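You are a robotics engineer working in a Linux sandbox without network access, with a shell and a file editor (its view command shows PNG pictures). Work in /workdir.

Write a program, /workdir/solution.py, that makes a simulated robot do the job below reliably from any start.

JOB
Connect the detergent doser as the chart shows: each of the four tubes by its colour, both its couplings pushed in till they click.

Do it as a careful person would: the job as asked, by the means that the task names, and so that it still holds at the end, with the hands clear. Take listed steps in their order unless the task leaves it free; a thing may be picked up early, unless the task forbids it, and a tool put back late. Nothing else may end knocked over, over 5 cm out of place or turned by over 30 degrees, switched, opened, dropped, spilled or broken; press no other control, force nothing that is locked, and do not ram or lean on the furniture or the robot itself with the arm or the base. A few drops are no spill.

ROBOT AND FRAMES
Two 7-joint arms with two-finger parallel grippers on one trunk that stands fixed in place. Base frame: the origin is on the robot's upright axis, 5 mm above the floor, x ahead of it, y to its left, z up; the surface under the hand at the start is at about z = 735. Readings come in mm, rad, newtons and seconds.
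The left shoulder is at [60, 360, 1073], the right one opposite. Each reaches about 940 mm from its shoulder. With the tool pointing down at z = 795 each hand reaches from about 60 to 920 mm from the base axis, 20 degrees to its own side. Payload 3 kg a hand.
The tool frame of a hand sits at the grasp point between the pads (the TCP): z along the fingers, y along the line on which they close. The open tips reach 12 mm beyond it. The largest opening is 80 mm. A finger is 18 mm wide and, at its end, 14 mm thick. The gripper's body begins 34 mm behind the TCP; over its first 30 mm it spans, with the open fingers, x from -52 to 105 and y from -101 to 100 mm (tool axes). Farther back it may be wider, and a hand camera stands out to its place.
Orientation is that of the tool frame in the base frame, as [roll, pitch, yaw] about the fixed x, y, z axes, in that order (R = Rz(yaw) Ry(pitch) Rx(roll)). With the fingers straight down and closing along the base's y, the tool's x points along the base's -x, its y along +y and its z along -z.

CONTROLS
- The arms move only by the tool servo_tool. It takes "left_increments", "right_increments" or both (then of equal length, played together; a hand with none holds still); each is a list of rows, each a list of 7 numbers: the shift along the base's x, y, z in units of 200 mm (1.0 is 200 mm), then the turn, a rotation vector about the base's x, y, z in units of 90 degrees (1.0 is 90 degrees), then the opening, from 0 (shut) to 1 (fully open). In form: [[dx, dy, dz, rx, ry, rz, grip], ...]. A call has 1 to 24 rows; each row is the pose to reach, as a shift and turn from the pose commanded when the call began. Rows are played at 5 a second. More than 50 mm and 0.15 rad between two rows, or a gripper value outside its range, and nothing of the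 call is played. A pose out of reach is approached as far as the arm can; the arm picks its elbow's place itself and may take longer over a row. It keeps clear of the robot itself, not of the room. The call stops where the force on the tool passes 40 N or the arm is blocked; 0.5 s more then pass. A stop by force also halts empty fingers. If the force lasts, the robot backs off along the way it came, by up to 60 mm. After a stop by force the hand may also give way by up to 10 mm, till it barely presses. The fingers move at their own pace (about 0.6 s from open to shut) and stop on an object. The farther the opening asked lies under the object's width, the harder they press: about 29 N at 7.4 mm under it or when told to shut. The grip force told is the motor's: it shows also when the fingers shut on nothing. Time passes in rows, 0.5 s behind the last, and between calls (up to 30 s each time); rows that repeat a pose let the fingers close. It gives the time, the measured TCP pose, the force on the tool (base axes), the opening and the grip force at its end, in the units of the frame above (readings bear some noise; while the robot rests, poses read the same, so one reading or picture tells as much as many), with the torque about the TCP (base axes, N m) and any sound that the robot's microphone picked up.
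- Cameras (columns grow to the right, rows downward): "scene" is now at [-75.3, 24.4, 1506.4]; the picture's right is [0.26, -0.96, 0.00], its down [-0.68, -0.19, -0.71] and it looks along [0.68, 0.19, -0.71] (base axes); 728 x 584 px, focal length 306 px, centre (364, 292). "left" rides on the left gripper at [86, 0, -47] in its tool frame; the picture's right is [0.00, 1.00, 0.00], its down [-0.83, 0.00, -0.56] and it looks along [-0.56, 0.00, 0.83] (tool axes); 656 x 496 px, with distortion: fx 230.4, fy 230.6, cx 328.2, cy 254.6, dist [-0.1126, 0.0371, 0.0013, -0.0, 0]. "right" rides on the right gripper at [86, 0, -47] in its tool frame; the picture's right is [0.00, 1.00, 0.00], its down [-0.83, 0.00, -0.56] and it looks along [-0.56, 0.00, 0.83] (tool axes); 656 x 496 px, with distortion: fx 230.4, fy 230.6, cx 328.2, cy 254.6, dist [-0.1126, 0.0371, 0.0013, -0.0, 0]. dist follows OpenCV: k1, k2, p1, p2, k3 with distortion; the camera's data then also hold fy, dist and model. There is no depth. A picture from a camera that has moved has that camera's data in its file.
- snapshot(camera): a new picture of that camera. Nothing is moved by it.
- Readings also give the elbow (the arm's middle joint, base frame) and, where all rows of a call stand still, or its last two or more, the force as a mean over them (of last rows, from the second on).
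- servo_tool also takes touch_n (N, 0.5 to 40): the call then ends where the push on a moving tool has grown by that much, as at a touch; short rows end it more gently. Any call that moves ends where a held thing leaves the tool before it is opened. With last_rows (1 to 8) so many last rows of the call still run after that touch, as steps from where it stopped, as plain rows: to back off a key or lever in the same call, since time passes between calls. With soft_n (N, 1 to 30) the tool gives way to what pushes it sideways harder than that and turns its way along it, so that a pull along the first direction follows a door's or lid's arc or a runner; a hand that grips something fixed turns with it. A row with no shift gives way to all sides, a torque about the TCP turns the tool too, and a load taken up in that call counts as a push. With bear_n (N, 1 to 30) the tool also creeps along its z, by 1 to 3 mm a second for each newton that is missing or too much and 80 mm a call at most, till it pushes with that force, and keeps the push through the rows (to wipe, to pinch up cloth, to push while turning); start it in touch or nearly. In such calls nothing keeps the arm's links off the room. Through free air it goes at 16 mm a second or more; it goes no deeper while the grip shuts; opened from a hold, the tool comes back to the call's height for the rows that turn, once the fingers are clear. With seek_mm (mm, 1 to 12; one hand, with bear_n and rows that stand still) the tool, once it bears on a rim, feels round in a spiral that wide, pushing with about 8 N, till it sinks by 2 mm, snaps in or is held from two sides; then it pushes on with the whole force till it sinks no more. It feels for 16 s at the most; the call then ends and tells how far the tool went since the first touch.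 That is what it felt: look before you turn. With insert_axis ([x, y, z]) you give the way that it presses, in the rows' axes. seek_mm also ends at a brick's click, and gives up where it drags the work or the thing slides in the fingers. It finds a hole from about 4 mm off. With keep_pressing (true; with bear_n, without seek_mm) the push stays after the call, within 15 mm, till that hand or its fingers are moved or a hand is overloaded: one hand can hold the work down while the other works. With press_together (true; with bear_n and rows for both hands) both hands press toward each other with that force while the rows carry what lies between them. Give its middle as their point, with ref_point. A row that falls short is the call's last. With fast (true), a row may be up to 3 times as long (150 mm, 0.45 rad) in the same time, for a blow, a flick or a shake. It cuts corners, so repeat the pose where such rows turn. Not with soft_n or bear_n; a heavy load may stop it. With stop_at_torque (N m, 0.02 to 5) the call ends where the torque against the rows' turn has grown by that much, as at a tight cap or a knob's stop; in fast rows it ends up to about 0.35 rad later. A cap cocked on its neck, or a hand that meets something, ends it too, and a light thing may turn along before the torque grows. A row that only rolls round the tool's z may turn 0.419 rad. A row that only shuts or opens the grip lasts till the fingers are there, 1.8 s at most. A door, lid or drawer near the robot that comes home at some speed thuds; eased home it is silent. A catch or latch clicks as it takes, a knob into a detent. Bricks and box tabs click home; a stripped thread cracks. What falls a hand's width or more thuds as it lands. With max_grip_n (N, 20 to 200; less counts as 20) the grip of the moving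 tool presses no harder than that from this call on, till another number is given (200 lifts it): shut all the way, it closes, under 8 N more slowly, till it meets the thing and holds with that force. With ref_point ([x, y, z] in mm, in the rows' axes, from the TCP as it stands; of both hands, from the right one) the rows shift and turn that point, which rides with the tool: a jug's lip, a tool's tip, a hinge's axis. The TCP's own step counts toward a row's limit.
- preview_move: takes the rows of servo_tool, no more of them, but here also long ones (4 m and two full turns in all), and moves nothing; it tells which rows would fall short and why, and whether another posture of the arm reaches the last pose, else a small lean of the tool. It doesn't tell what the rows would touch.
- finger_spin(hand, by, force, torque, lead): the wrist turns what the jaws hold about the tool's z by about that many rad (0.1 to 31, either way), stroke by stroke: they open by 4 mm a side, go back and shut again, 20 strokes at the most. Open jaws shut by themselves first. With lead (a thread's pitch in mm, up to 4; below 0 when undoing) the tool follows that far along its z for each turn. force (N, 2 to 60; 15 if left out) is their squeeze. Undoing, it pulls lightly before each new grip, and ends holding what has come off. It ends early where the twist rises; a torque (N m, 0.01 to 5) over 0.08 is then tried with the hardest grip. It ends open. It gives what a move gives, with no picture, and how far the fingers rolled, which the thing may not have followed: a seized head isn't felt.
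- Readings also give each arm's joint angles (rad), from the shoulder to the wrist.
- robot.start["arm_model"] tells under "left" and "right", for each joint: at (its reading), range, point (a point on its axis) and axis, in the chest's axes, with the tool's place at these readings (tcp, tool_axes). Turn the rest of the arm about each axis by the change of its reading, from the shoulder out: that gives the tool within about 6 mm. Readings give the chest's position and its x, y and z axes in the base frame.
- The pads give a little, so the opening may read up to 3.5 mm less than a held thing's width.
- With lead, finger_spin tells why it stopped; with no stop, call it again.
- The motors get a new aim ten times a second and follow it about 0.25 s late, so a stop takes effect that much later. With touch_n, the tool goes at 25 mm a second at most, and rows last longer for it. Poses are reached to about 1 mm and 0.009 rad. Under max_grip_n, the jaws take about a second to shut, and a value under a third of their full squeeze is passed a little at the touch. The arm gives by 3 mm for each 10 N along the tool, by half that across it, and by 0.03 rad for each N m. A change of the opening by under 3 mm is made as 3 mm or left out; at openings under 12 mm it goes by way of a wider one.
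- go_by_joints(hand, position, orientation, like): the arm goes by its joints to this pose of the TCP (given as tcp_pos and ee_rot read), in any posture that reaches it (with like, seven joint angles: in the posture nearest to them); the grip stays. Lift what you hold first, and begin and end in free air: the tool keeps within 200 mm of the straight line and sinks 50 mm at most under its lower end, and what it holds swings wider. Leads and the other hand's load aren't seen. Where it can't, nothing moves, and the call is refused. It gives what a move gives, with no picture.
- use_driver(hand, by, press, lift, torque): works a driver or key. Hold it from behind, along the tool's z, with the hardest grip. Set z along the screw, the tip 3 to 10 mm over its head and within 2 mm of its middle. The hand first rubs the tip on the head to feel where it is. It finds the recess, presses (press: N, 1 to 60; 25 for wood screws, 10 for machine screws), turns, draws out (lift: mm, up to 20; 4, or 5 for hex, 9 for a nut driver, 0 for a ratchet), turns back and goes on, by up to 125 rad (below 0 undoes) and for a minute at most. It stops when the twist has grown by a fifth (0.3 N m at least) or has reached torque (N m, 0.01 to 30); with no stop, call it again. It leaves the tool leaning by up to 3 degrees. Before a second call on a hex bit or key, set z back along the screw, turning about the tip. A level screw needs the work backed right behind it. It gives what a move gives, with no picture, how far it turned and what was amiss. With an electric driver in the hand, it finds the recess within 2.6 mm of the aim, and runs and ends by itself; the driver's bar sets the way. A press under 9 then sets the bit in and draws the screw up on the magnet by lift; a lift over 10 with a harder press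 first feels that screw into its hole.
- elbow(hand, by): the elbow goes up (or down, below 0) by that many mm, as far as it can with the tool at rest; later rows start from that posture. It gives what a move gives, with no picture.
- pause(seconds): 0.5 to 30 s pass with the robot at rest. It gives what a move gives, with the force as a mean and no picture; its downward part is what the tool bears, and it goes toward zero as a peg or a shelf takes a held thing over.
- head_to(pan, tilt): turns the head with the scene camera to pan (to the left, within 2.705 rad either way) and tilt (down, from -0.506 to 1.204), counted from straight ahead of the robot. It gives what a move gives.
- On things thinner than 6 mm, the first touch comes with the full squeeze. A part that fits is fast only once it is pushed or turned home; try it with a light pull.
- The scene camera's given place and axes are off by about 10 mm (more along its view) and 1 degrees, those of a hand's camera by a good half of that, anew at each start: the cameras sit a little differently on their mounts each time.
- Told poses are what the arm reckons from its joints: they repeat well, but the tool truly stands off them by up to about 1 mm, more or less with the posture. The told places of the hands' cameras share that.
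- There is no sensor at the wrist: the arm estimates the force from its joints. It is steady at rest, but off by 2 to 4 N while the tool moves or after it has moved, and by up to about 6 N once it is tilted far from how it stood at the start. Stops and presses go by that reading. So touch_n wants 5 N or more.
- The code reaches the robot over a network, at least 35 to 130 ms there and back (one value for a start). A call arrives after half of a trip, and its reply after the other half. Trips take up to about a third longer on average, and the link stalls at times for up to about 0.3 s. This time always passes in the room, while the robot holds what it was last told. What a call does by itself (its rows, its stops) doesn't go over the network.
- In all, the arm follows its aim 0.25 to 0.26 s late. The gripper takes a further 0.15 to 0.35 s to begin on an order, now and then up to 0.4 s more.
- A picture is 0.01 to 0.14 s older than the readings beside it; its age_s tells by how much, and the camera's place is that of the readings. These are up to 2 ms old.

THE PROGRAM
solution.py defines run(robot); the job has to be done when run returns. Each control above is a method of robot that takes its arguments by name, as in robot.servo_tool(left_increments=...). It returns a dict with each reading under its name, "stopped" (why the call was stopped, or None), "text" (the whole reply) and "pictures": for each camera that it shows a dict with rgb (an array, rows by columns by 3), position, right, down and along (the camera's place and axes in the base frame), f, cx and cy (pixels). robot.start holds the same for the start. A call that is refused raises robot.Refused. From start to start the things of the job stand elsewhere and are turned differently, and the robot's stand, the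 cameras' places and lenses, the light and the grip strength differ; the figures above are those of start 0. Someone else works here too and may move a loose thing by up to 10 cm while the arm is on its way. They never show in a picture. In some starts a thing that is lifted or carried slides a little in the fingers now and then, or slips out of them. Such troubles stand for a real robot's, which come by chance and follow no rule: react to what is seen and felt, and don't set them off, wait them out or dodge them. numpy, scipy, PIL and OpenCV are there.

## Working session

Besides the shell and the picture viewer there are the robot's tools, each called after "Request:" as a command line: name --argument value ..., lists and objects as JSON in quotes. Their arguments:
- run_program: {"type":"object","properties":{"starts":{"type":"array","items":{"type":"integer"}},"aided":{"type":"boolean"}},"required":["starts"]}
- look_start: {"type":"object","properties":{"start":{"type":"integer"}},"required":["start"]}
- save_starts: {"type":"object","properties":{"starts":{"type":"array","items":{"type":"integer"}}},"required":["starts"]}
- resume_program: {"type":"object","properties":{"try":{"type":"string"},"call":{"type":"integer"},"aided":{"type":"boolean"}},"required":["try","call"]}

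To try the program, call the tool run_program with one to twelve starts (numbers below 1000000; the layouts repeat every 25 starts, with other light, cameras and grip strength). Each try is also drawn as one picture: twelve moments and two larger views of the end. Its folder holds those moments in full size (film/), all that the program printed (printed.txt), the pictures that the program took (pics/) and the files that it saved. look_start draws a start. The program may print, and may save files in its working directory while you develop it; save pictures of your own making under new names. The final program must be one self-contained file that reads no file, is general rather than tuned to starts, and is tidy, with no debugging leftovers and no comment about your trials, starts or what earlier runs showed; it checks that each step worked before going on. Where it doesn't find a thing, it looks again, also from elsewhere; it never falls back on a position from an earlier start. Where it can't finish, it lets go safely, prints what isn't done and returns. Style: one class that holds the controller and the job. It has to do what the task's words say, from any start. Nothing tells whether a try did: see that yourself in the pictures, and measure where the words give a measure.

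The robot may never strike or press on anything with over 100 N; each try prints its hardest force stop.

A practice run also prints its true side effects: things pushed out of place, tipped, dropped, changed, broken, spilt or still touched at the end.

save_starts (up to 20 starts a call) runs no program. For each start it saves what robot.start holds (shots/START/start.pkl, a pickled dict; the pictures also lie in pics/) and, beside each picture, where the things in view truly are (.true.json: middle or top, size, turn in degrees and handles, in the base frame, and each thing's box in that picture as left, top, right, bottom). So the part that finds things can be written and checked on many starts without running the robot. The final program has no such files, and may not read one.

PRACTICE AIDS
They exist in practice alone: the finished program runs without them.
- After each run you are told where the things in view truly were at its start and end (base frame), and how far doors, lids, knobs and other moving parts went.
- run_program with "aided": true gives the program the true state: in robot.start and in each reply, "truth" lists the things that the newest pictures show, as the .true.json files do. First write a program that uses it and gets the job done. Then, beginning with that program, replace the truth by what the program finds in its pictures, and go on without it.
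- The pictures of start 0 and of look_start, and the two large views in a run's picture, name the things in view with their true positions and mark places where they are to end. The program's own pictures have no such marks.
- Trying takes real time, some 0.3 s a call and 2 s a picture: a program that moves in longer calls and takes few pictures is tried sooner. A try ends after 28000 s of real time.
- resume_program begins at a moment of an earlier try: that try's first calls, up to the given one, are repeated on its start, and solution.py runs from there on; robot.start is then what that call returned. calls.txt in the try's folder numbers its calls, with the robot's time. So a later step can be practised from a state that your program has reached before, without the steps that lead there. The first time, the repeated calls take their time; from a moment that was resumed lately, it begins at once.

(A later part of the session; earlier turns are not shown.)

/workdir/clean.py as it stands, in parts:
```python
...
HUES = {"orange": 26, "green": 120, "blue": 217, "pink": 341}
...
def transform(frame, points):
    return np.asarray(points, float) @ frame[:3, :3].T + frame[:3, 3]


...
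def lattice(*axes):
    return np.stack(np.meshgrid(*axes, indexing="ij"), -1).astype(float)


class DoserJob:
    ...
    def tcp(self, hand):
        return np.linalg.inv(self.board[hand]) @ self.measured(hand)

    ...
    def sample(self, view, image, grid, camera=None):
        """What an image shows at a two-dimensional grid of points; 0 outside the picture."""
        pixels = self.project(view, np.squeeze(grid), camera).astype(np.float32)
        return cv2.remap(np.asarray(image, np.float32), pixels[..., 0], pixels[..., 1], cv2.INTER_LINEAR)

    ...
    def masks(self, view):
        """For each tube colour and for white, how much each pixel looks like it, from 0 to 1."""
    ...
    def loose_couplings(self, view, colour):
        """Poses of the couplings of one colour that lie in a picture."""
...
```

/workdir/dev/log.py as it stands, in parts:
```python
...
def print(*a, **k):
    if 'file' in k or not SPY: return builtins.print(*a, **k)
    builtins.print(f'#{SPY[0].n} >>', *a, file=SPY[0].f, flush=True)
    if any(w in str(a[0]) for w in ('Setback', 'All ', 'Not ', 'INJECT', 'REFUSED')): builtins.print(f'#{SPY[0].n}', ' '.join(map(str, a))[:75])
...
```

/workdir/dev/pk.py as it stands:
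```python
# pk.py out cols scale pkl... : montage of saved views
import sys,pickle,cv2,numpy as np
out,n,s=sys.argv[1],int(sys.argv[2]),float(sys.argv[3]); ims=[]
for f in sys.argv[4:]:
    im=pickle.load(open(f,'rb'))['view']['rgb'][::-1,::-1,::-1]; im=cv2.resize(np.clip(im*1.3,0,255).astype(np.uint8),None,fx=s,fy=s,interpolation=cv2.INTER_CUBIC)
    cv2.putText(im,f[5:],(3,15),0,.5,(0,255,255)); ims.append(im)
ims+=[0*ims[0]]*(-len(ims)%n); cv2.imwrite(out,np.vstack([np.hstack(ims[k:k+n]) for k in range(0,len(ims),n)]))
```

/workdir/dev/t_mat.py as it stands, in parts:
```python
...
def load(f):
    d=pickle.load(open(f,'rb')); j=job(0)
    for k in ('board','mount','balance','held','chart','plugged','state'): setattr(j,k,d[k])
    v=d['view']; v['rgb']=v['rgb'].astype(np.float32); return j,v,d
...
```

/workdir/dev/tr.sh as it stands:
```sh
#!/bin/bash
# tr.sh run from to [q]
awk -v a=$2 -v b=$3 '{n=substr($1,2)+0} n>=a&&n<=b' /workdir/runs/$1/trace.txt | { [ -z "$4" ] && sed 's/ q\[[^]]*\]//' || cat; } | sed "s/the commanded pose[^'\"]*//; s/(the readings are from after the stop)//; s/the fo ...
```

View /tmp/a.png

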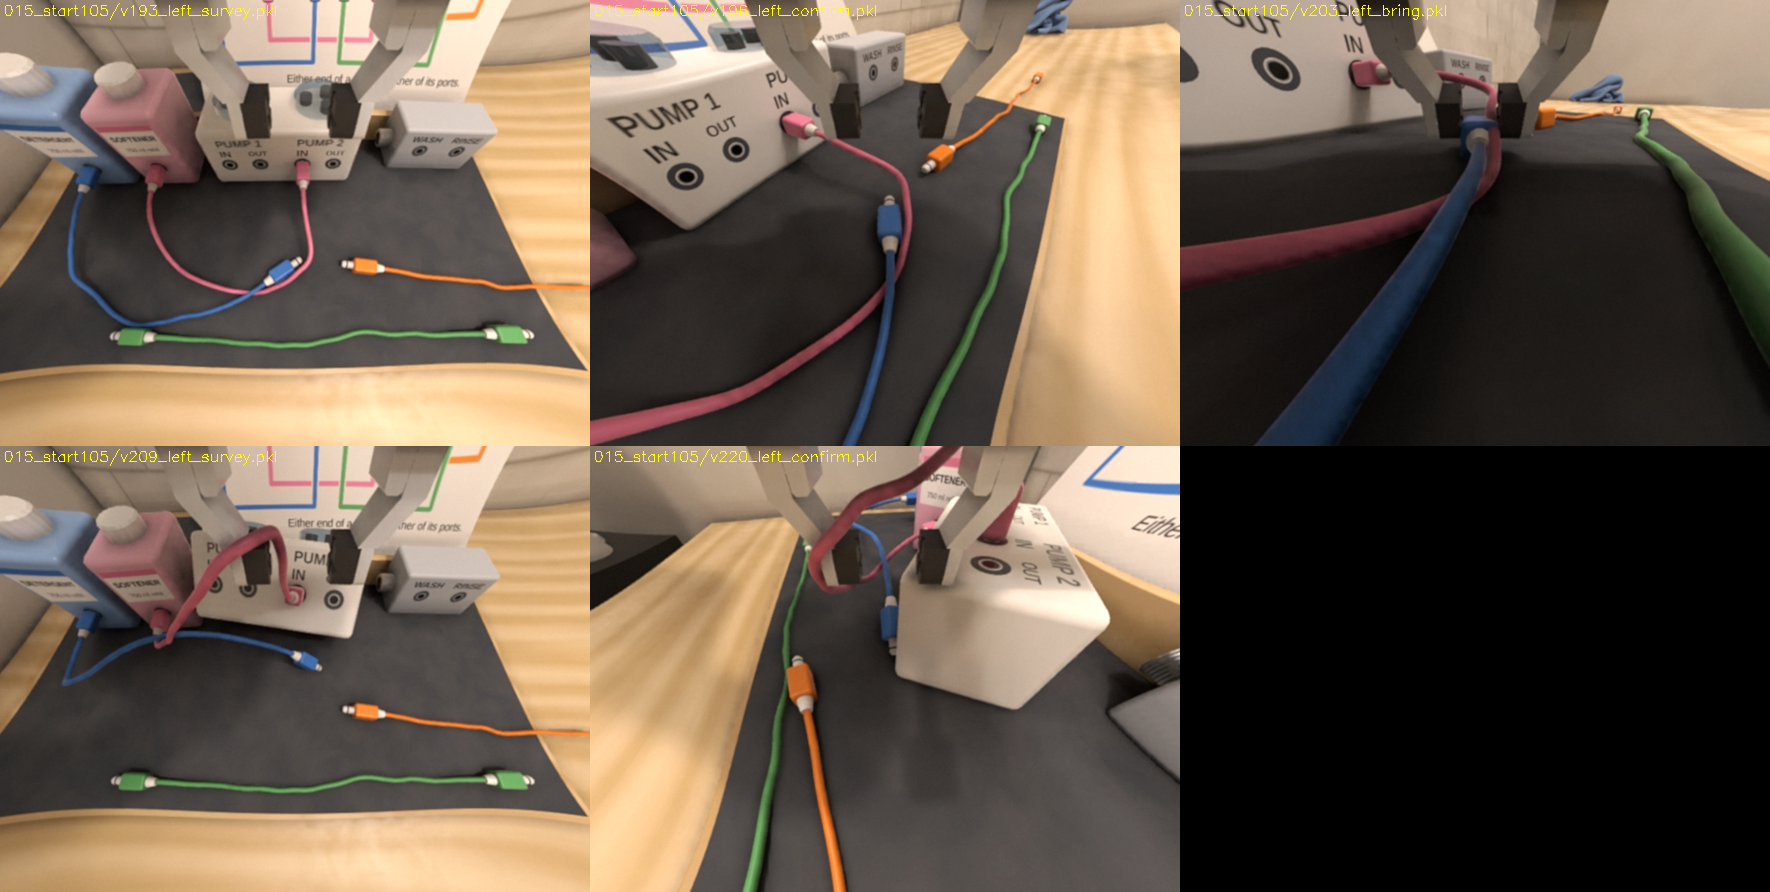

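```bash
cd /workdir && dev/tr.sh 015_start110 118 206 | cut -c1-170; grep -n "passed its limit" runs/015_start105/trace.txt | head -1 | cut -c1-200; python3 dev/pk.py /tmp/a.png 3 0.9 $(ls runs/015_start110/v1[3-5]?_* | head -7) runs/015_start110/v1[9]?_*confirm* $(ls runs/015_start110/v49?_*confirm* | head -1)
```

```text
#118 t228.8 go_by l p[ -89.9 -223.3 94.6] F[-0.1 0.9 2.2] gap 0.0/23.8 dq 0.02
#119 snap left confirm
#120 t231.9 servo l p[ -89.6 -223.1 46.6] F[-0.1 -1.5 2.3] gap 30.1/0.1 {'touch_n': 15} 
#121 t234.3 servo l p[ -89.5 -222.9 16. ] F[-0. -1. 2.4] gap 30.1/0.0 {'touch_n': 9} 
#122 t235.9 servo l p[ -89.4 -222.9 16.1] F[ 0.2 -1. 2.4] gap 15.4/32.9 
#123 snap left bring
#124 t244.5 servo l p[ -87.4 -231.1 66.3] F[ 0.1 2.2 -0.2] gap 15.4/32.9 {'touch_n': 15} 
#125 t253.4 servo l p[-73.2 -27.6 62.4] F[-1.8 -0.4 1.2] gap 15.4/32.7 {'touch_n': 15} 
#126 t255.6 servo l p[-43.5 -26.7 50.3] F[-1.4 0.9 1.6] gap 15.4/32.9 {'touch_n': 15} 
#126 >> Setback: INJECT askew
#127 t257.2 servo l p[-69.4 -26.6 50. ] F[-1.4 0.8 2.1] gap 15.4/33.0 {'touch_n': 15} 
#128 t259.4 servo l p[-69.7 -26.7 16.4] F[0.6 0.6 1.6] gap 15.4/32.7 {'touch_n': 9} 
#129 t265.5 servo l p[-69.7 -26.7 16.4] F[0.4 0.6 1.3] gap 26.6/0.5 
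#130 t267.9 servo l p[-72.7 -26.5 43.8] F[1.3 1. 0.6] gap 20.6/3.6 {'touch_n': 15} 
#131 t270.1 servo l p[-75.1 -26.8 115.2] F[-0.5 0.7 1.1] gap 26.2/0.1 
#132 t272.3 go_by l p[-94.8 -20.2 200.1] F[-0.3 0.5 1.2] gap 26.2/0.0 dq 0.00
#133 snap left survey
#133 >> pink [-61. -22. 8.] 54 [(0.73, 'left', -16)]
#134 t275.1 go_by l p[-64.2 -25.3 95.2] F[-0.9 2.3 1.1] gap 26.2/0.1 dq 0.02
#135 snap left confirm
#136 t278.1 servo l p[-63.2 -22.4 46.3] F[-0.3 2.4 2.2] gap 30.4/0.1 {'touch_n': 15} 
#137 t280.6 servo l p[-62.8 -21.9 16.6] F[-0. 2. 0.4] gap 30.4/0.1 {'touch_n': 9} 
#138 t282.2 servo l p[-62.8 -21.9 16.6] F[0.2 2.1 0.2] gap 16.1/32.9 
#139 snap left bring
#140 t288.4 servo l p[-43.8 -26.5 50.4] F[-0.6 0.5 1.2] gap 16.1/33.2 {'touch_n': 15} 
#141 snap left bring
#141 >> back face 5.75 6.0
#141 >> Setback: the pink coupling sits askew in the fingers
#142 t290.2 servo l p[-69.2 -26.3 50.1] F[-0.9 0.1 -0.4] gap 16.1/33.0 {'touch_n': 15} 
#143 t292.4 servo l p[-69.7 -26.2 16.8] F[-1.6 -0.9 1.2] gap 16.1/33.2 {'touch_n': 9} 
#144 t293.8 servo l p[-69.7 -26.2 16.9] F[-1.6 -0.7 1.3] gap 26.2/0.2 
#145 t295.6 servo l p[-73.2 -26.3 44.6] F[-1.8 -0.7 0.5] gap 25.9/0.4 {'touch_n': 15} 
#146 t297.8 servo l p[-75. -25.9 114.3] F[-0.5 1.5 2.4] gap 25.9/0.1 
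#147 t300.1 go_by l p[-94.7 -19.8 200.5] F[-1.6 0.3 2. ] gap 25.9/0.0 dq 0.02
#148 snap left survey
#148 >> pink [-59. -40. 8.] 41 [(1.0, 'left', 0)]
#149 t303.1 go_by l p[-62.7 -43.4 94.5] F[-1.6 1.7 1.4] gap 25.9/0.1 dq 0.01
#150 snap left confirm
#151 t306.2 servo l p[-60.5 -40.1 46.4] F[-1. 0.7 0.4] gap 30.1/0.1 {'touch_n': 15} 
#152 t308.6 servo l p[-60.7 -40. 16.6] F[-2.7 0.7 2. ] gap 30.1/0.2 {'touch_n': 9} 
#153 t310.3 servo l p[-60.7 -40. 16.6] F[-2.6 0.7 1.9] gap 19.9/32.8 
#153 >> gap 19.9 0.3989681347246581
#154 t311.7 servo l p[-60.7 -40. 16.6] F[-2.7 0.8 1.9] gap 30.1/0.0 
#155 t312.5 servo l p[-60.3 -40.1 20.9] F[-1.5 1.6 1.1] gap 30.1/0.0 
#156 t314.1 servo l p[-60.2 -40.1 20.8] F[-1.6 1.5 1.2] gap 19.6/33.3 
#156 >> gap 19.6 4.5
#157 t315.5 servo l p[-60.2 -40.1 20.9] F[-1.6 1.5 1.3] gap 29.4/0.1 
#157 >> Setback: the fingers shut to 19.6 mm, which is not a coupling's width
#158 t316.8 servo l p[-60.2 -40.1 20.8] F[-1.5 1.5 1.1] gap 29.4/0.0 
#159 t318.5 servo l p[-63.1 -40.1 49. ] F[-1.3 0.9 -0.6] gap 29.4/0.1 {'touch_n': 15} 
#160 t320.5 servo l p[-74.8 -40. 114.7] F[-1.8 1.9 0.9] gap 29.4/0.0 
#161 t322.9 go_by l p[-95. -19.7 199.6] F[0.1 1.1 2.2] gap 29.4/0.0 dq 0.00
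#162 snap left survey
#162 >> pink [-59. -42. 8.] 40 [(1.0, 'left', 0)]
#163 t325.7 go_by l p[-62.4 -44.4 95.2] F[-1. 2. -0.1] gap 29.4/0.1 dq 0.01
#164 snap left confirm
#165 t328.8 servo l p[-61. -42.3 46.1] F[-2.8 -0.6 0.9] gap 29.4/0.1 {'touch_n': 15} 
#166 t331.2 servo l p[-60.5 -41.2 16.4] F[ 0.1 -0.4 1.7] gap 29.4/0.0 {'touch_n': 9} 
#167 t332.9 servo l p[-60.5 -41.2 16.5] F[ 0.2 -0.6 1.6] gap 20.3/33.4 
#167 >> gap 20.3 0.1989681347247263
#168 t334.5 servo l p[-60.5 -41.2 16.5] F[ 0.2 -0.5 1.5] gap 30.1/0.0 
#169 t335.3 servo l p[-60.7 -40.9 21.3] F[ 0.1 -0. 1.8] gap 30.1/0.1 
#170 t337.1 servo l p[-60.6 -40.9 21.2] F[ 0.1 -0. 1.9] gap 19.6/33.2 
#170 >> gap 19.6 4.5
#171 t338.8 servo l p[-60.6 -40.9 21.3] F[ 0.1 -0. 1.8] gap 29.7/0.1 
#171 >> Setback: the fingers shut to 19.6 mm, which is not a coupling's width
#172 t340.0 servo l p[-60.7 -40.9 21.2] F[0.1 0.1 1.9] gap 29.7/0.1 
#173 t341.7 servo l p[-63.8 -41.1 48.9] F[-1.4 -0.2 0.7] gap 29.7/0.1 {'touch_n': 15} 
#174 t343.7 servo l p[-74.8 -41.1 115.5] F[-1.2 1.8 2.8] gap 29.7/0.1 
#175 t346.1 go_by l p[-95.3 -20.3 200.4] F[-0.8 0.9 -0.3] gap 29.7/0.0 dq 0.00
#176 snap left survey
#176 >> pink [-58. -42. 8.] 39 [(1.0, 'left', 0)]
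#177 t348.9 go_by l p[-61.3 -45.3 95. ] F[0.6 2. 1.5] gap 29.7/0.1 dq 0.00
#178 snap left confirm
#179 t352.0 servo l p[-59.4 -40.8 46.2] F[-1.5 1.2 2.3] gap 29.7/0.1 {'touch_n': 15} 
#180 t354.5 servo l p[-59.6 -41.2 16.5] F[-0.2 0.8 1.3] gap 29.7/0.0 {'touch_n': 9} 
#181 t356.1 servo l p[-59.5 -41.1 16.5] F[-0.1 0.8 1.3] gap 20.3/32.3 
#181 >> gap 20.3 0.29896813472474904
#182 t357.5 servo l p[-59.5 -41.1 16.5] F[-0.1 0.7 1.3] gap 30.1/0.0 
#183 t358.3 servo l p[-60. -40.9 21.4] F[0.5 0.7 0.4] gap 30.1/0.2 
#184 t359.9 servo l p[-60. -40.9 21.3] F[0.6 0.6 0.6] gap 19.9/33.5 
#184 >> gap 19.9 4.5
#185 t361.3 servo l p[-60. -40.9 21.3] F[0.4 0.7 0.5] gap 29.7/0.1 
#185 >> Setback: the fingers shut to 19.9 mm, which is not a coupling's width
#186 t362.6 servo l p[-60. -40.9 21.3] F[0.6 0.6 0.6] gap 29.7/0.0 
#187 t364.3 servo l p[-63.1 -40.7 49.1] F[-0.8 -0.6 0.7] gap 29.7/0.0 {'touch_n': 15} 
#188 t366.3 servo l p[-75.2 -40.8 114.9] F[-1.2 2.7 -0.8] gap 29.7/0.2 
#189 t368.6 go_by l p[-95. -20.1 200.7] F[-0.7 0.9 1.4] gap 29.7/0.1 dq 0.01
#190 snap left survey
#190 >> pink [-58. -42. 8.] 39 [(1.0, 'left', 0)]
#191 t371.7 go_by l p[-62.1 -44.4 101.9] F[1.8 2.4 0.9] gap 29.7/0.0 dq 0.01
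#192 t373.4 servo l p[-62.2 -44.4 101.9] F[1.8 2.4 1. ] gap 0.0/25.3 
#193 t378.8 servo l p[-37.5 -44.2 16.6] F[-1.2 0.2 2.5] gap 0.0/25.6 {'touch_n': 9} 
#194 t385.5 servo l p[-91.5 -50.6 101.8] F[-2.8 1.7 2.3] gap 0.0/25.9 {'touch_n': 15} 
#195 t387.7 go_by l p[-95.3 -20.2 200.5] F[0. 0.9 1. ] gap 0.0/26.2 dq 0.00
#196 snap left survey
#196 >> pink [-87. -22. 8.] 57 [(1.0, 'left', 0)]
#197 t390.9 go_by l p[-89.4 -25.5 94.9] F[-0.2 0.6 1.1] gap 0.0/25.7 dq 0.01
#198 snap left confirm
#199 t393.9 servo l p[-88.9 -22.3 46.8] F[-0.4 1.5 2.9] gap 30.1/0.1 {'touch_n': 15} 
#200 t396.4 servo l p[-89.2 -23.3 16.4] F[-0.5 1.7 1.9] gap 30.1/0.1 {'touch_n': 9} 
#201 t397.8 servo l p[-89.2 -23.3 16.5] F[-0.4 1.8 2. ] gap 21.3/32.7 
#201 >> gap 21.3 0.1989681347247263
#202 t399.2 servo l p[-89.2 -23.3 16.5] F[-0.5 1.8 1.7] gap 30.4/0.0 
#203 t400.0 servo l p[-89. -23.4 21. ] F[-0.7 0.7 1.8] gap 30.4/0.0 
#204 t401.6 servo l p[-89. -23.4 20.9] F[-0.6 0.5 1.8] gap 21.3/33.4 
#204 >> gap 21.3 4.5
#205 t403.3 servo l p[-89. -23.4 21. ] F[-0.6 0.7 1.9] gap 30.4/0.0 
#205 >> Setback: the fingers shut to 21.3 mm, which is not a coupling's width
#206 t404.7 servo l p[-89. -23.4 21. ] F[-0.7 0.6 1.8] gap 30.4/0.1 
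187:#167 t315.5 servo l p[-16.9 165.2  55.7] F[-1.4  0.4  0. ] gap 15.3/34.6 q[0.45, 0.67, -0.29, 1.97, 1.91, -0.01, -1.55]  {'stopped': 'stopped in row 6 (left hand): the force on the tool passed its
```

View /tmp/a.png

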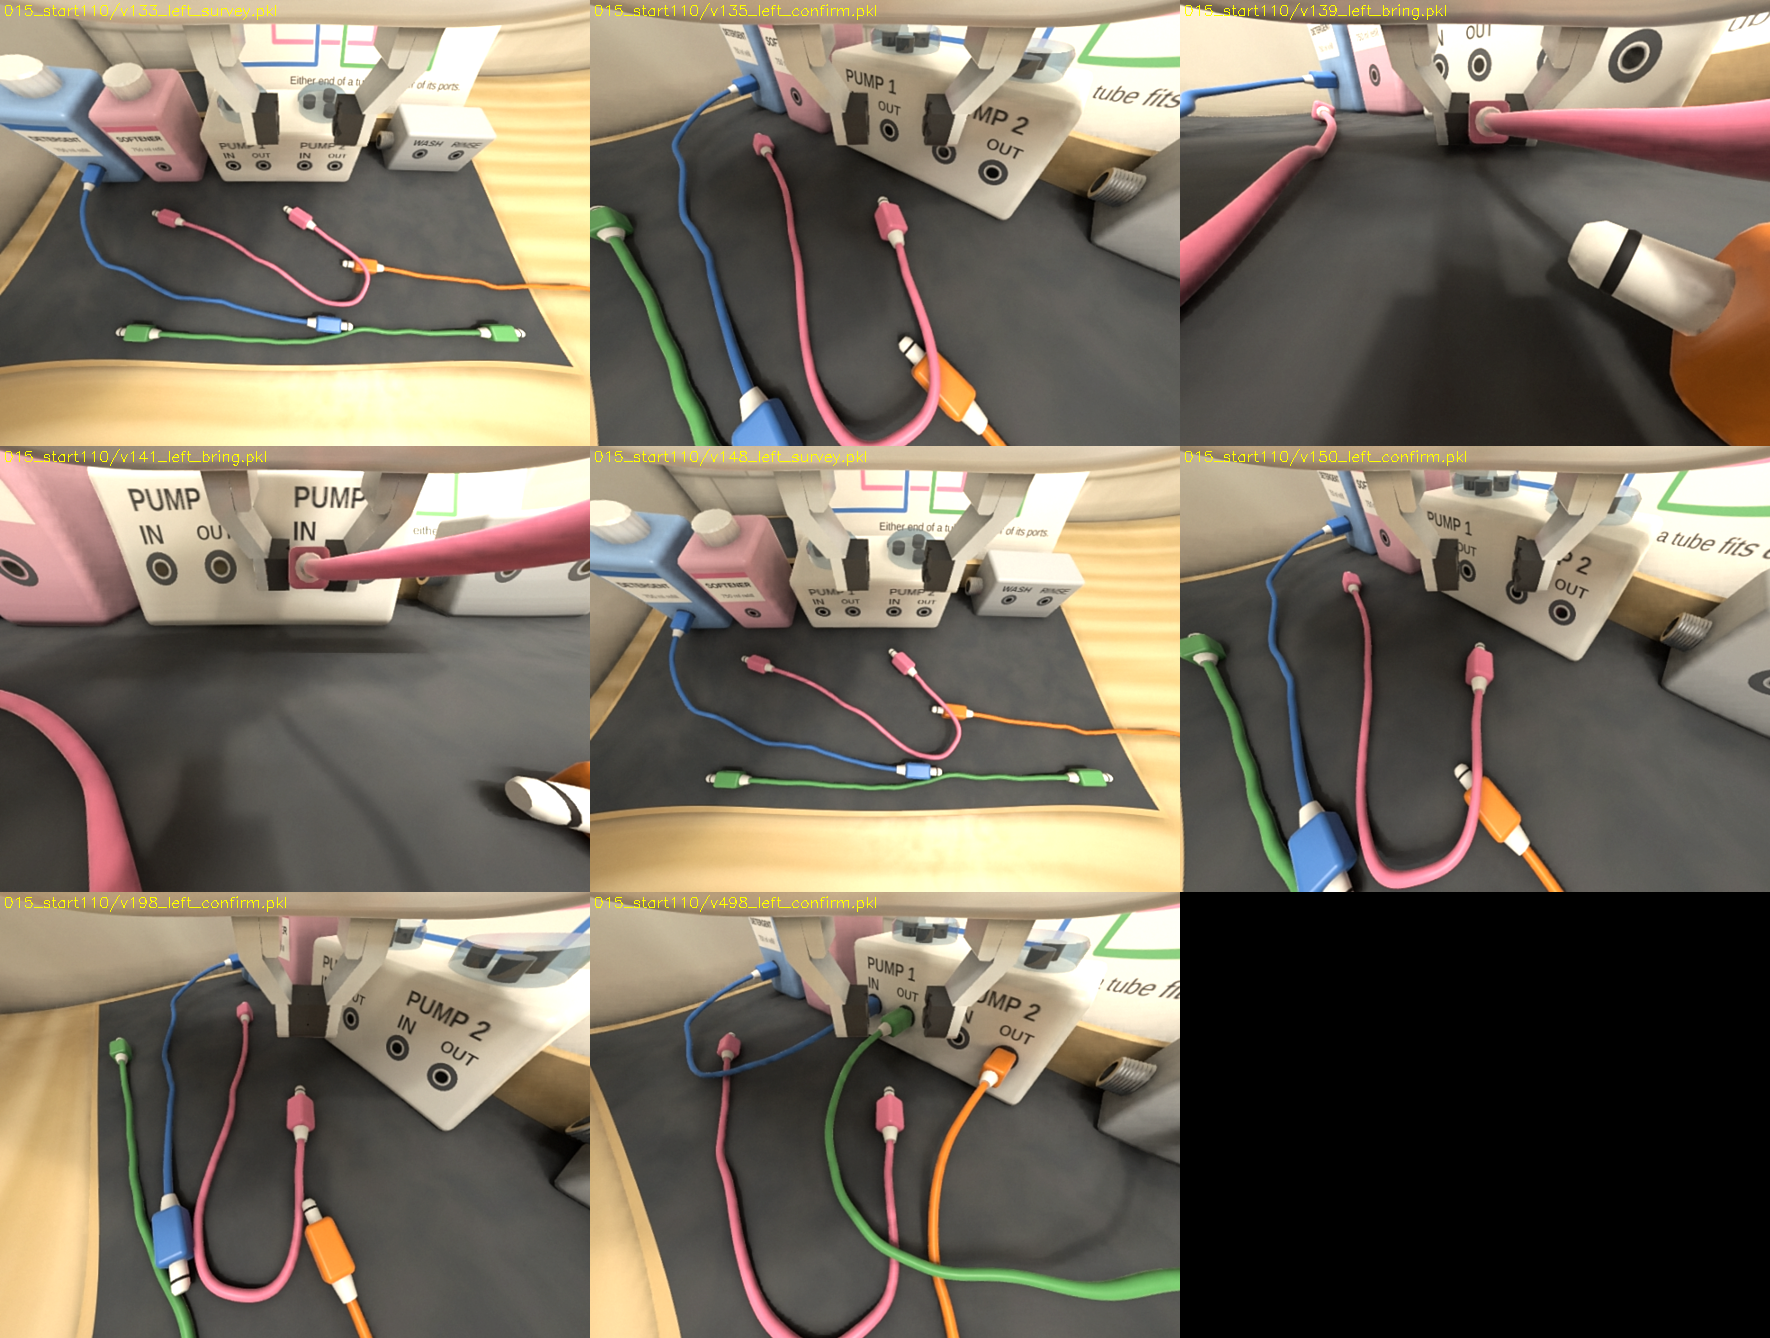

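```bash
cd /workdir && dev/tr.sh 015_start105 144 169 | cut -c1-150; cat > dev/t_crowd.py <<'E'
exec(open('dev/t_mat.py').read().split("if __name__")[0])
import glob,re
rows=[]
for run in sorted(glob.glob('runs/01[0125]_start*'))[int(sys.argv[1])::2]:
    tr=open(run+'/trace.txt').read().splitlines()
    for k,l in enumerate(tr):
        if not l.endswith('confirm'): continue
        n=int(l.split()[0][1:]); colour=[re.search(r'>> (\w+) \[',x) for x in tr[:k]]; colour=[c.group(1) for c in colour if c and c.group(1) in HUES][-1]
        j,v,d=load(glob.glob(f'{run}/v{n:03d}_*')[0]); h=v['name']; t=j.tcp(h)
        fs=j.loose_couplings(v,colour)
        if not fs: continue
        f=min(fs,key=lambda f:np.linalg.norm(f[:2,3]-t[:2,3]))
        m=j.masks(v); other=sum(m[c] for c in HUES if c!=colour)
        o=j.sample(v,other,transform(f,lattice(range(-20,21),range(-17,18),[6])))
        s=j.sample(v,m[colour],transform(f,lattice(range(-20,21),[-17,-16,-15,-14,14,15,16,17],[6])))
        err=None
        if d['truth']:
            c=[transform(np.linalg.inv(j.board[h]@f),x['centre']) for x in d['truth'] if x['name']==colour+' coupling']
            if c: err=min(c,key=np.linalg.norm)
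        nxt=[]
        for x in tr[k+1:]:
            if ' snap ' in x and 'survey' in x: break
            if '>>' in x and ('gap' in x or 'Setback' in x or 'back face' in x) and 'INJECT' not in x and 'click' not in x: nxt.append(' '.join(x.split('>>')[1].split())[:26])
        rows.append((run[5:],n,colour,float(o.sum()),float(s.sum()),err,nxt))
pickle.dump(rows,open(f'/tmp/crowd{sys.argv[1]}.pkl','wb'))
E
export OMP_NUM_THREADS=1; python3 dev/t_crowd.py 0 & python3 dev/t_crowd.py 1; wait; python3 - <<'E'
import pickle,numpy as np
np.set_printoptions(suppress=True,precision=1)
r=pickle.load(open('/tmp/crowd0.pkl','rb'))+pickle.load(open('/tmp/crowd1.pkl','rb'))
e=np.array([x[5] for x in r if x[5] is not None]); print(len(r),'lateral err',e[:,1].mean().round(2),e[:,1].std().round(2),np.percentile(abs(e[:,1]),[90,99,100]))
print('other',np.histogram([x[3] for x in r],[0,1,5,15,40,100,200,2000])[0],'own',np.histogram([x[4] for x in r],[0,1,5,15,40,2000])[0])
for x in sorted(r,key=lambda x:-x[3]):
    if x[3]>15 or x[4]>5 or any('gap' in y or 'lay' in y for y in x[6]) and '110' not in x[0]: print(x[0],x[1],x[2],round(x[3]),round(x[4]),x[5],[y for y in x[6] if 'slip' not in y and 'the coupling' not in y])
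E
```

```text
#144 t270.1 servo l p[-35.4 165. 48.2] F[-0.9 1.5 0.9] gap 16.0/35.3 {'touch_n': 15} 
#145 t281.1 servo l p[-28.9 164.7 40.5] F[-0.9 0.5 1.4] gap 16.0/34.7 {'bear_n': 12, 'seek_mm': 6} { in row 2 (left): it sank and bears again, or is h
#145 >> seek 0.06057087060963795 -7.639675247388155 9.175761537990251 stopped in row 2 (left): it sank and bears again, or is held from two sides; 
#145 >> INJECT half
#146 t281.8 servo l p[-28.9 164.7 40.5] F[-0.9 0.6 1.6] gap 16.0/35.3 
#147 t283.4 servo l p[-28.9 164.7 40.5] F[-0.3 0.7 1.7] gap 26.0/0.1 
#148 t285.0 servo l p[-31.7 164.2 67.8] F[0.3 0.1 0.7] gap 26.0/0.1 {'touch_n': 15} 
#149 t287.0 servo l p[-74.7 164.7 113.9] F[-0.8 -1.5 -0.3] gap 26.0/0.0 
#149 >> Setback: SOFTENER did not click
#150 t289.0 go_by l p[-78.6 133. 168.2] F[0.4 0.7 1.8] gap 26.0/0.2 dq 0.05
#151 t290.9 go_by l p[-115.3 164.8 216.8] F[0.8 0.2 1. ] gap 26.0/0.0 dq 0.08
#152 t293.0 go_by l p[-95. 164.7 200.2] F[0.2 1.3 1.4] gap 26.0/0.1 dq 0.01
#153 snap left survey
#154 t295.0 go_by l p[-115.1 164.9 218. ] F[-0.8 0.3 1.6] gap 26.0/0.1 dq 0.22
#155 t297.3 go_by l p[-75.3 164.1 115.1] F[0.8 0.1 0.8] gap 26.0/0.0 dq 0.03
#156 t300.2 servo l p[-28.7 164.8 77.2] F[-1. 1.9 0.6] gap 30.0/0.1 {'touch_n': 15} 
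#157 t302.6 servo l p[-28.2 165.3 47. ] F[-0.6 -0.2 0.7] gap 30.0/0.0 {'touch_n': 9} 
#158 t304.1 servo l p[-28.2 165.3 46.8] F[-0.9 -0. 1. ] gap 15.3/35.1 
#159 snap left retake
#159 >> retake -6.5
#160 t305.4 servo l p[-28.8 165.2 49.8] F[-0.8 -1.2 -6.2] gap 15.3/35.4 {'touch_n': 15} 
#161 t307.3 servo l p[-24.8 165.5 48.6] F[-24.3 -0.8 -4.6] gap 15.3/34.6 
#162 t308.2 servo l p[-24.6 165.4 48.7] F[-27.6 0.1 -4. ] gap 15.3/35.0 
#163 t309.2 servo l p[-24.5 165.3 48.7] F[-27.5 0.1 -3.9] gap 15.3/34.9 
#164 t310.3 servo l p[-24.4 165.3 48.9] F[-25.2 -2.4 -1.5] gap 15.3/34.6 
#165 t311.9 servo l p[-21.2 164.8 52.9] F[-25.6 -0.1 -0.5] gap 15.3/34.3 
#166 t313.8 servo l p[-20.5 165.1 51.1] F[-19.9 -1.9 7.7] gap 15.3/35.1 
#167 t315.5 servo l p[-16.9 165.2 55.7] F[-1.4 0.4 0. ] gap 15.3/34.6 { in row 6 (left): passed its limit at 48 N ; ', 'heard': 'snap', '1, the hardes
#168 t316.3 servo l p[-17. 165.2 55.5] F[-2.2 0.9 0.3] gap 15.3/35.3 {'1, the hardest at 48 N'}
#168 >> SOFTENER left snap (28, -6, 0, 7.3, 21) [4.4 0.2 3.4]
#169 t317.8 servo l p[-16. 165.4 56.1] F[-0.9 0.5 0.4] gap 26.2/0.1 {'1, the hardest at 48 N'}Traceback (most recent call last):
  File "/workdir/dev/t_crowd.py", line 8, in <module>
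    n=int(l.split()[0][1:]); colour=[re.search(r'>> (\w+) \[',x) for x in tr[:k]]; colour=[c.group(1) for c in colour if c and c.group(1) in HUES][-1]
                                                                                          ~~~~~~~~~~~~~~~~~~~~~~~~~~~~~~~~~~~~~~~~~~~~~~~~~~~~~~~~^^^^
IndexError: list index out of range
Traceback (most recent call last):
  File "/workdir/dev/t_crowd.py", line 8, in <module>
    n=int(l.split()[0][1:]); colour=[re.search(r'>> (\w+) \[',x) for x in tr[:k]]; colour=[c.group(1) for c in colour if c and c.group(1) in HUES][-1]
                                                                                          ~~~~~~~~~~~~~~~~~~~~~~~~~~~~~~~~~~~~~~~~~~~~~~~~~~~~~~~~^^^^
IndexError: list index out of range
Traceback (most recent call last):
  File "<stdin>", line 3, in <module>
FileNotFoundError: [Errno 2] No such file or directory: '/tmp/crowd0.pkl'
```

```bash
cd /workdir && python3 - <<'E'
s=open('dev/t_crowd.py').read()
s=s.replace("if c and c.group(1) in HUES][-1]","if c and c.group(1) in HUES][-1:] or list(HUES)")
s=s.replace("fs=j.loose_couplings(v,colour)","fs=[(c,f) for c in colour for f in j.loose_couplings(v,c)]")
s=s.replace("f=min(fs,key=lambda f:np.linalg.norm(f[:2,3]-t[:2,3]))","colour,f=min(fs,key=lambda f:np.linalg.norm(f[1][:2,3]-t[:2,3]))")
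open('dev/t_crowd.py','w').write(s)
E
cat > dev/t_crowd2.py <<'E'
import pickle,numpy as np
np.set_printoptions(suppress=True,precision=1)
r=pickle.load(open('/tmp/crowd0.pkl','rb'))+pickle.load(open('/tmp/crowd1.pkl','rb'))
e=np.array([x[5] for x in r if x[5] is not None]); print(len(r),'lateral err',e[:,1].mean().round(2),e[:,1].std().round(2),np.percentile(abs(e[:,1]),[90,99,100]))
print('other',np.histogram([x[3] for x in r],[0,1,5,15,40,100,200,2000])[0],'own',np.histogram([x[4] for x in r],[0,1,5,15,40,2000])[0])
for x in sorted(r,key=lambda x:-x[3]):
    if x[3]>15 or x[4]>5 or any('gap' in y or 'lay' in y for y in x[6]) and '110' not in x[0]: print(x[0],x[1],x[2],round(x[3]),round(x[4]),x[5],[y for y in x[6] if 'slip' not in y and 'the coupling' not in y])
E
export OMP_NUM_THREADS=1; python3 dev/t_crowd.py 0 & python3 dev/t_crowd.py 1; wait; python3 dev/t_crowd2.py
```

```text
474 lateral err 0.09 0.59 [1.  1.6 2.2]
other [405   4   2   5  10  44   4] own [471   1   0   1   1]
015_start110 332 blue 309 0 [ 5.9 -0.8  0.3] ['back face 0.75 0.25']
015_start105 196 blue 258 0 [ 6.  -0.2  1.1] ['gap 18.3 0.819575694433513']
011_start52 248 green 230 0 [ 1.  -0.2  8.5] ['back face 8.0 7.5', 'Setback: the green couplin']
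011_start51 358 green 216 0 [6.5 0.3 1.3] ['back face 6.0 6.0', 'Setback: the green couplin']
010_start26 130 blue 188 0 None []
010_start33 136 blue 184 0 None []
012_start60 172 blue 179 0 [ 6.7 -0.2  0. ] ['back face 0.75 -0.25']
011_start52 143 blue 176 0 [ 5.3  1.1 -0.5] []
012_start76 164 blue 173 0 [6.  0.1 0.7] []
010_start25 120 blue 173 0 None []
015_start109 163 blue 172 0 [ 6.  -0.1  0.5] ['back face 0.75 0.0']
015_start103 155 blue 171 0 [ 7.  -1.  -0.4] ['back face 0.75 0.0']
010_start35 122 blue 170 0 None []
015_start108 176 blue 169 0 [ 7.1 -0.  -1.1] []
011_start53 143 blue 169 0 [5.8 0.  0.2] ['back face 0.75 -0.75']
012_start59 173 blue 168 0 [6.6 0.8 1.1] []
010_start28 151 blue 168 0 None []
015_start105 178 blue 166 0 [6.8 0.4 0.1] []
010_start34 124 blue 166 0 None []
011_start56 234 blue 165 0 [ 5.8  0.  -0.5] ['back face 0.75 0.0']
011_start50 159 blue 164 0 [ 6.   1.  -0.7] ['back face 1.0 0.25']
010_start27 122 blue 164 0 None []
011_start55 153 blue 163 0 [ 5.5  0.7 -0.3] []
010_start31 122 blue 163 0 None []
010_start36 118 blue 163 0 None []
011_start51 178 blue 161 0 [ 6.7 -0.1  1.3] ['back face 0.75 0.25']
012_start58 106 blue 160 0 [ 6.6 -0.  -0.4] ['back face 0.25 -0.5']
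010_start29 143 blue 159 0 None []
010_start32 154 blue 157 0 None []
015_start105 230 orange 157 0 [ 7.  -0.7 -0.7] ['back face 1.0 0.0']
015_start111 169 blue 157 0 [5.4 0.2 0. ] []
012_start77 110 blue 156 0 [ 5.2 -0.1 -1. ] ['back face 0.5 0.0']
012_start75 204 blue 154 0 [ 6.3 -0.5 -0.1] []
012_start61 112 blue 154 0 [ 6.2  0.8 -0.3] ['back face 0.0 -0.25']
010_start30 215 blue 147 0 None []
015_start104 160 blue 147 0 [ 7.   0.  -0.6] ['back face -0.25 -0.25']
012_start82 193 blue 142 0 [ 7.2  0.7 -0.1] []
015_start110 292 pink 140 0 [4.9 0.7 3.3] ['gap 19.9 3.189392354439373', 'gap 19.6 4.5', 'Setback: the fingers shut ']
015_start105 220 orange 138 0 [ 7.  -0.7  0.1] ['Setback: the orange coupli']
012_start82 325 green 136 0 [4.4 0.2 0.7] ['back face 1.75 2.25']
011_start54 169 blue 126 0 [ 6.3  0.2 -0.4] []
015_start110 276 pink 126 0 [4.6 1.2 3.3] ['gap 20.3 3.889392354439419', 'gap 19.9 4.5', 'Setback: the fingers shut ']
011_start50 98 pink 123 0 [5.2 0.3 0.3] ['back face 2.25 1.75']
015_start111 284 green 121 0 [4.4 0.8 3.1] ['back face 1.5 2.0']
012_start60 327 green 117 0 [-3.6  1.  18. ] ['back face 5.5 5.75', 'Setback: the green couplin']
012_start59 275 green 113 27 [-9.3  0.  29.1] ['back face 10.0 None', 'Setback: the green couplin']
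011_start57 227 blue 109 0 [ 6.9 -0.3 -0.1] []
012_start82 285 green 101 0 [ 2.6 -1.1  7.7] ['back face 3.75 4.0']
015_start110 309 pink 97 0 [4.6 0.8 3.3] ['gap 19.6 2.789392354439396', 'gap 19.6 4.5', 'Setback: the fingers shut ']
012_start82 154 pink 89 0 [ 4.  -0.4  4.9] []
012_start75 311 green 74 0 [-6.9  0.8 24.9] ['back face 8.75 9.0', 'Setback: the green couplin']
012_start77 172 blue 74 0 [ 6.1  0.4 -1. ] ['back face 0.5 0.5']
011_start50 260 green 73 0 [ 4.7 -0.3  2.3] ['back face 2.0 1.75']
012_start76 285 green 72 0 [3.6 0.5 4.7] ['back face 2.75 2.5']
012_start76 180 blue 68 0 [ 5.7 -0.   0.7] ['back face 2.0 2.0']
015_start106 264 green 53 0 [6.7 0.3 0.7] ['back face -0.25 -0.25']
011_start52 160 blue 47 0 [ 5.3  0.7 -0.5] ['back face 1.25 1.0']
011_start51 158 pink 43 0 [ 6.6 -0.1  2.3] ['back face 0.0 0.5']
011_start57 109 blue 36 0 [ 6.8  0.  -0.1] ['back face 11.75 0.5']
015_start110 364 orange 33 0 [7.8 0.9 0.3] ['back face 0.25 -6.75', 'Setback: the orange coupli']
011_start55 272 green 25 0 [ 6.2 -0.1  0.7] ['back face 1.5 1.75']
012_start75 222 blue 23 0 [ 6.1 -0.3 -0.1] ['back face 0.5 0.0']
011_start54 145 pink 15 0 [6.2 0.5 0.6] ['back face None -0.75']
011_start51 70 blue 7 0 [ 7.  -0.   1.3] ['Setback: something lay aga']
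012_start77 154 blue 0 0 [4.1 0.4 5. ] ['Setback: something lay aga']
011_start51 283 green 0 0 [5.4 0.1 1.3] ['Setback: something lay aga']
011_start55 128 pink 0 0 [ 3.4 -0.6  3.7] ['gap 19.9 3.334074526884741', 'back face 2.25 2.5']
012_start60 269 orange 0 80 [6.8 0.3 2. ] ['back face 0.75 0.5']
012_start75 94 orange 0 0 [-0.2  0.5  8.9] ['Setback: something lay aga']
012_start77 379 green 0 0 [ 0.4 -0.7  8. ] ['Setback: something lay aga']
011_start51 296 green 0 0 [7.1 0.5 1.3] ['Setback: something lay aga']
011_start57 186 pink 0 0 [3.6 0.5 3.9] ['gap 19.8 0.492332457666897']
015_start106 58 blue 0 0 [3.4 1.  1.7] ['Setback: something lay aga']
015_start106 74 blue 0 0 [ 3.8 -0.2  1.7] ['gap 3.6 5.683568302050929', 'gap 3.2 6.183568302050929', 'Setback: the fingers shut ']
```

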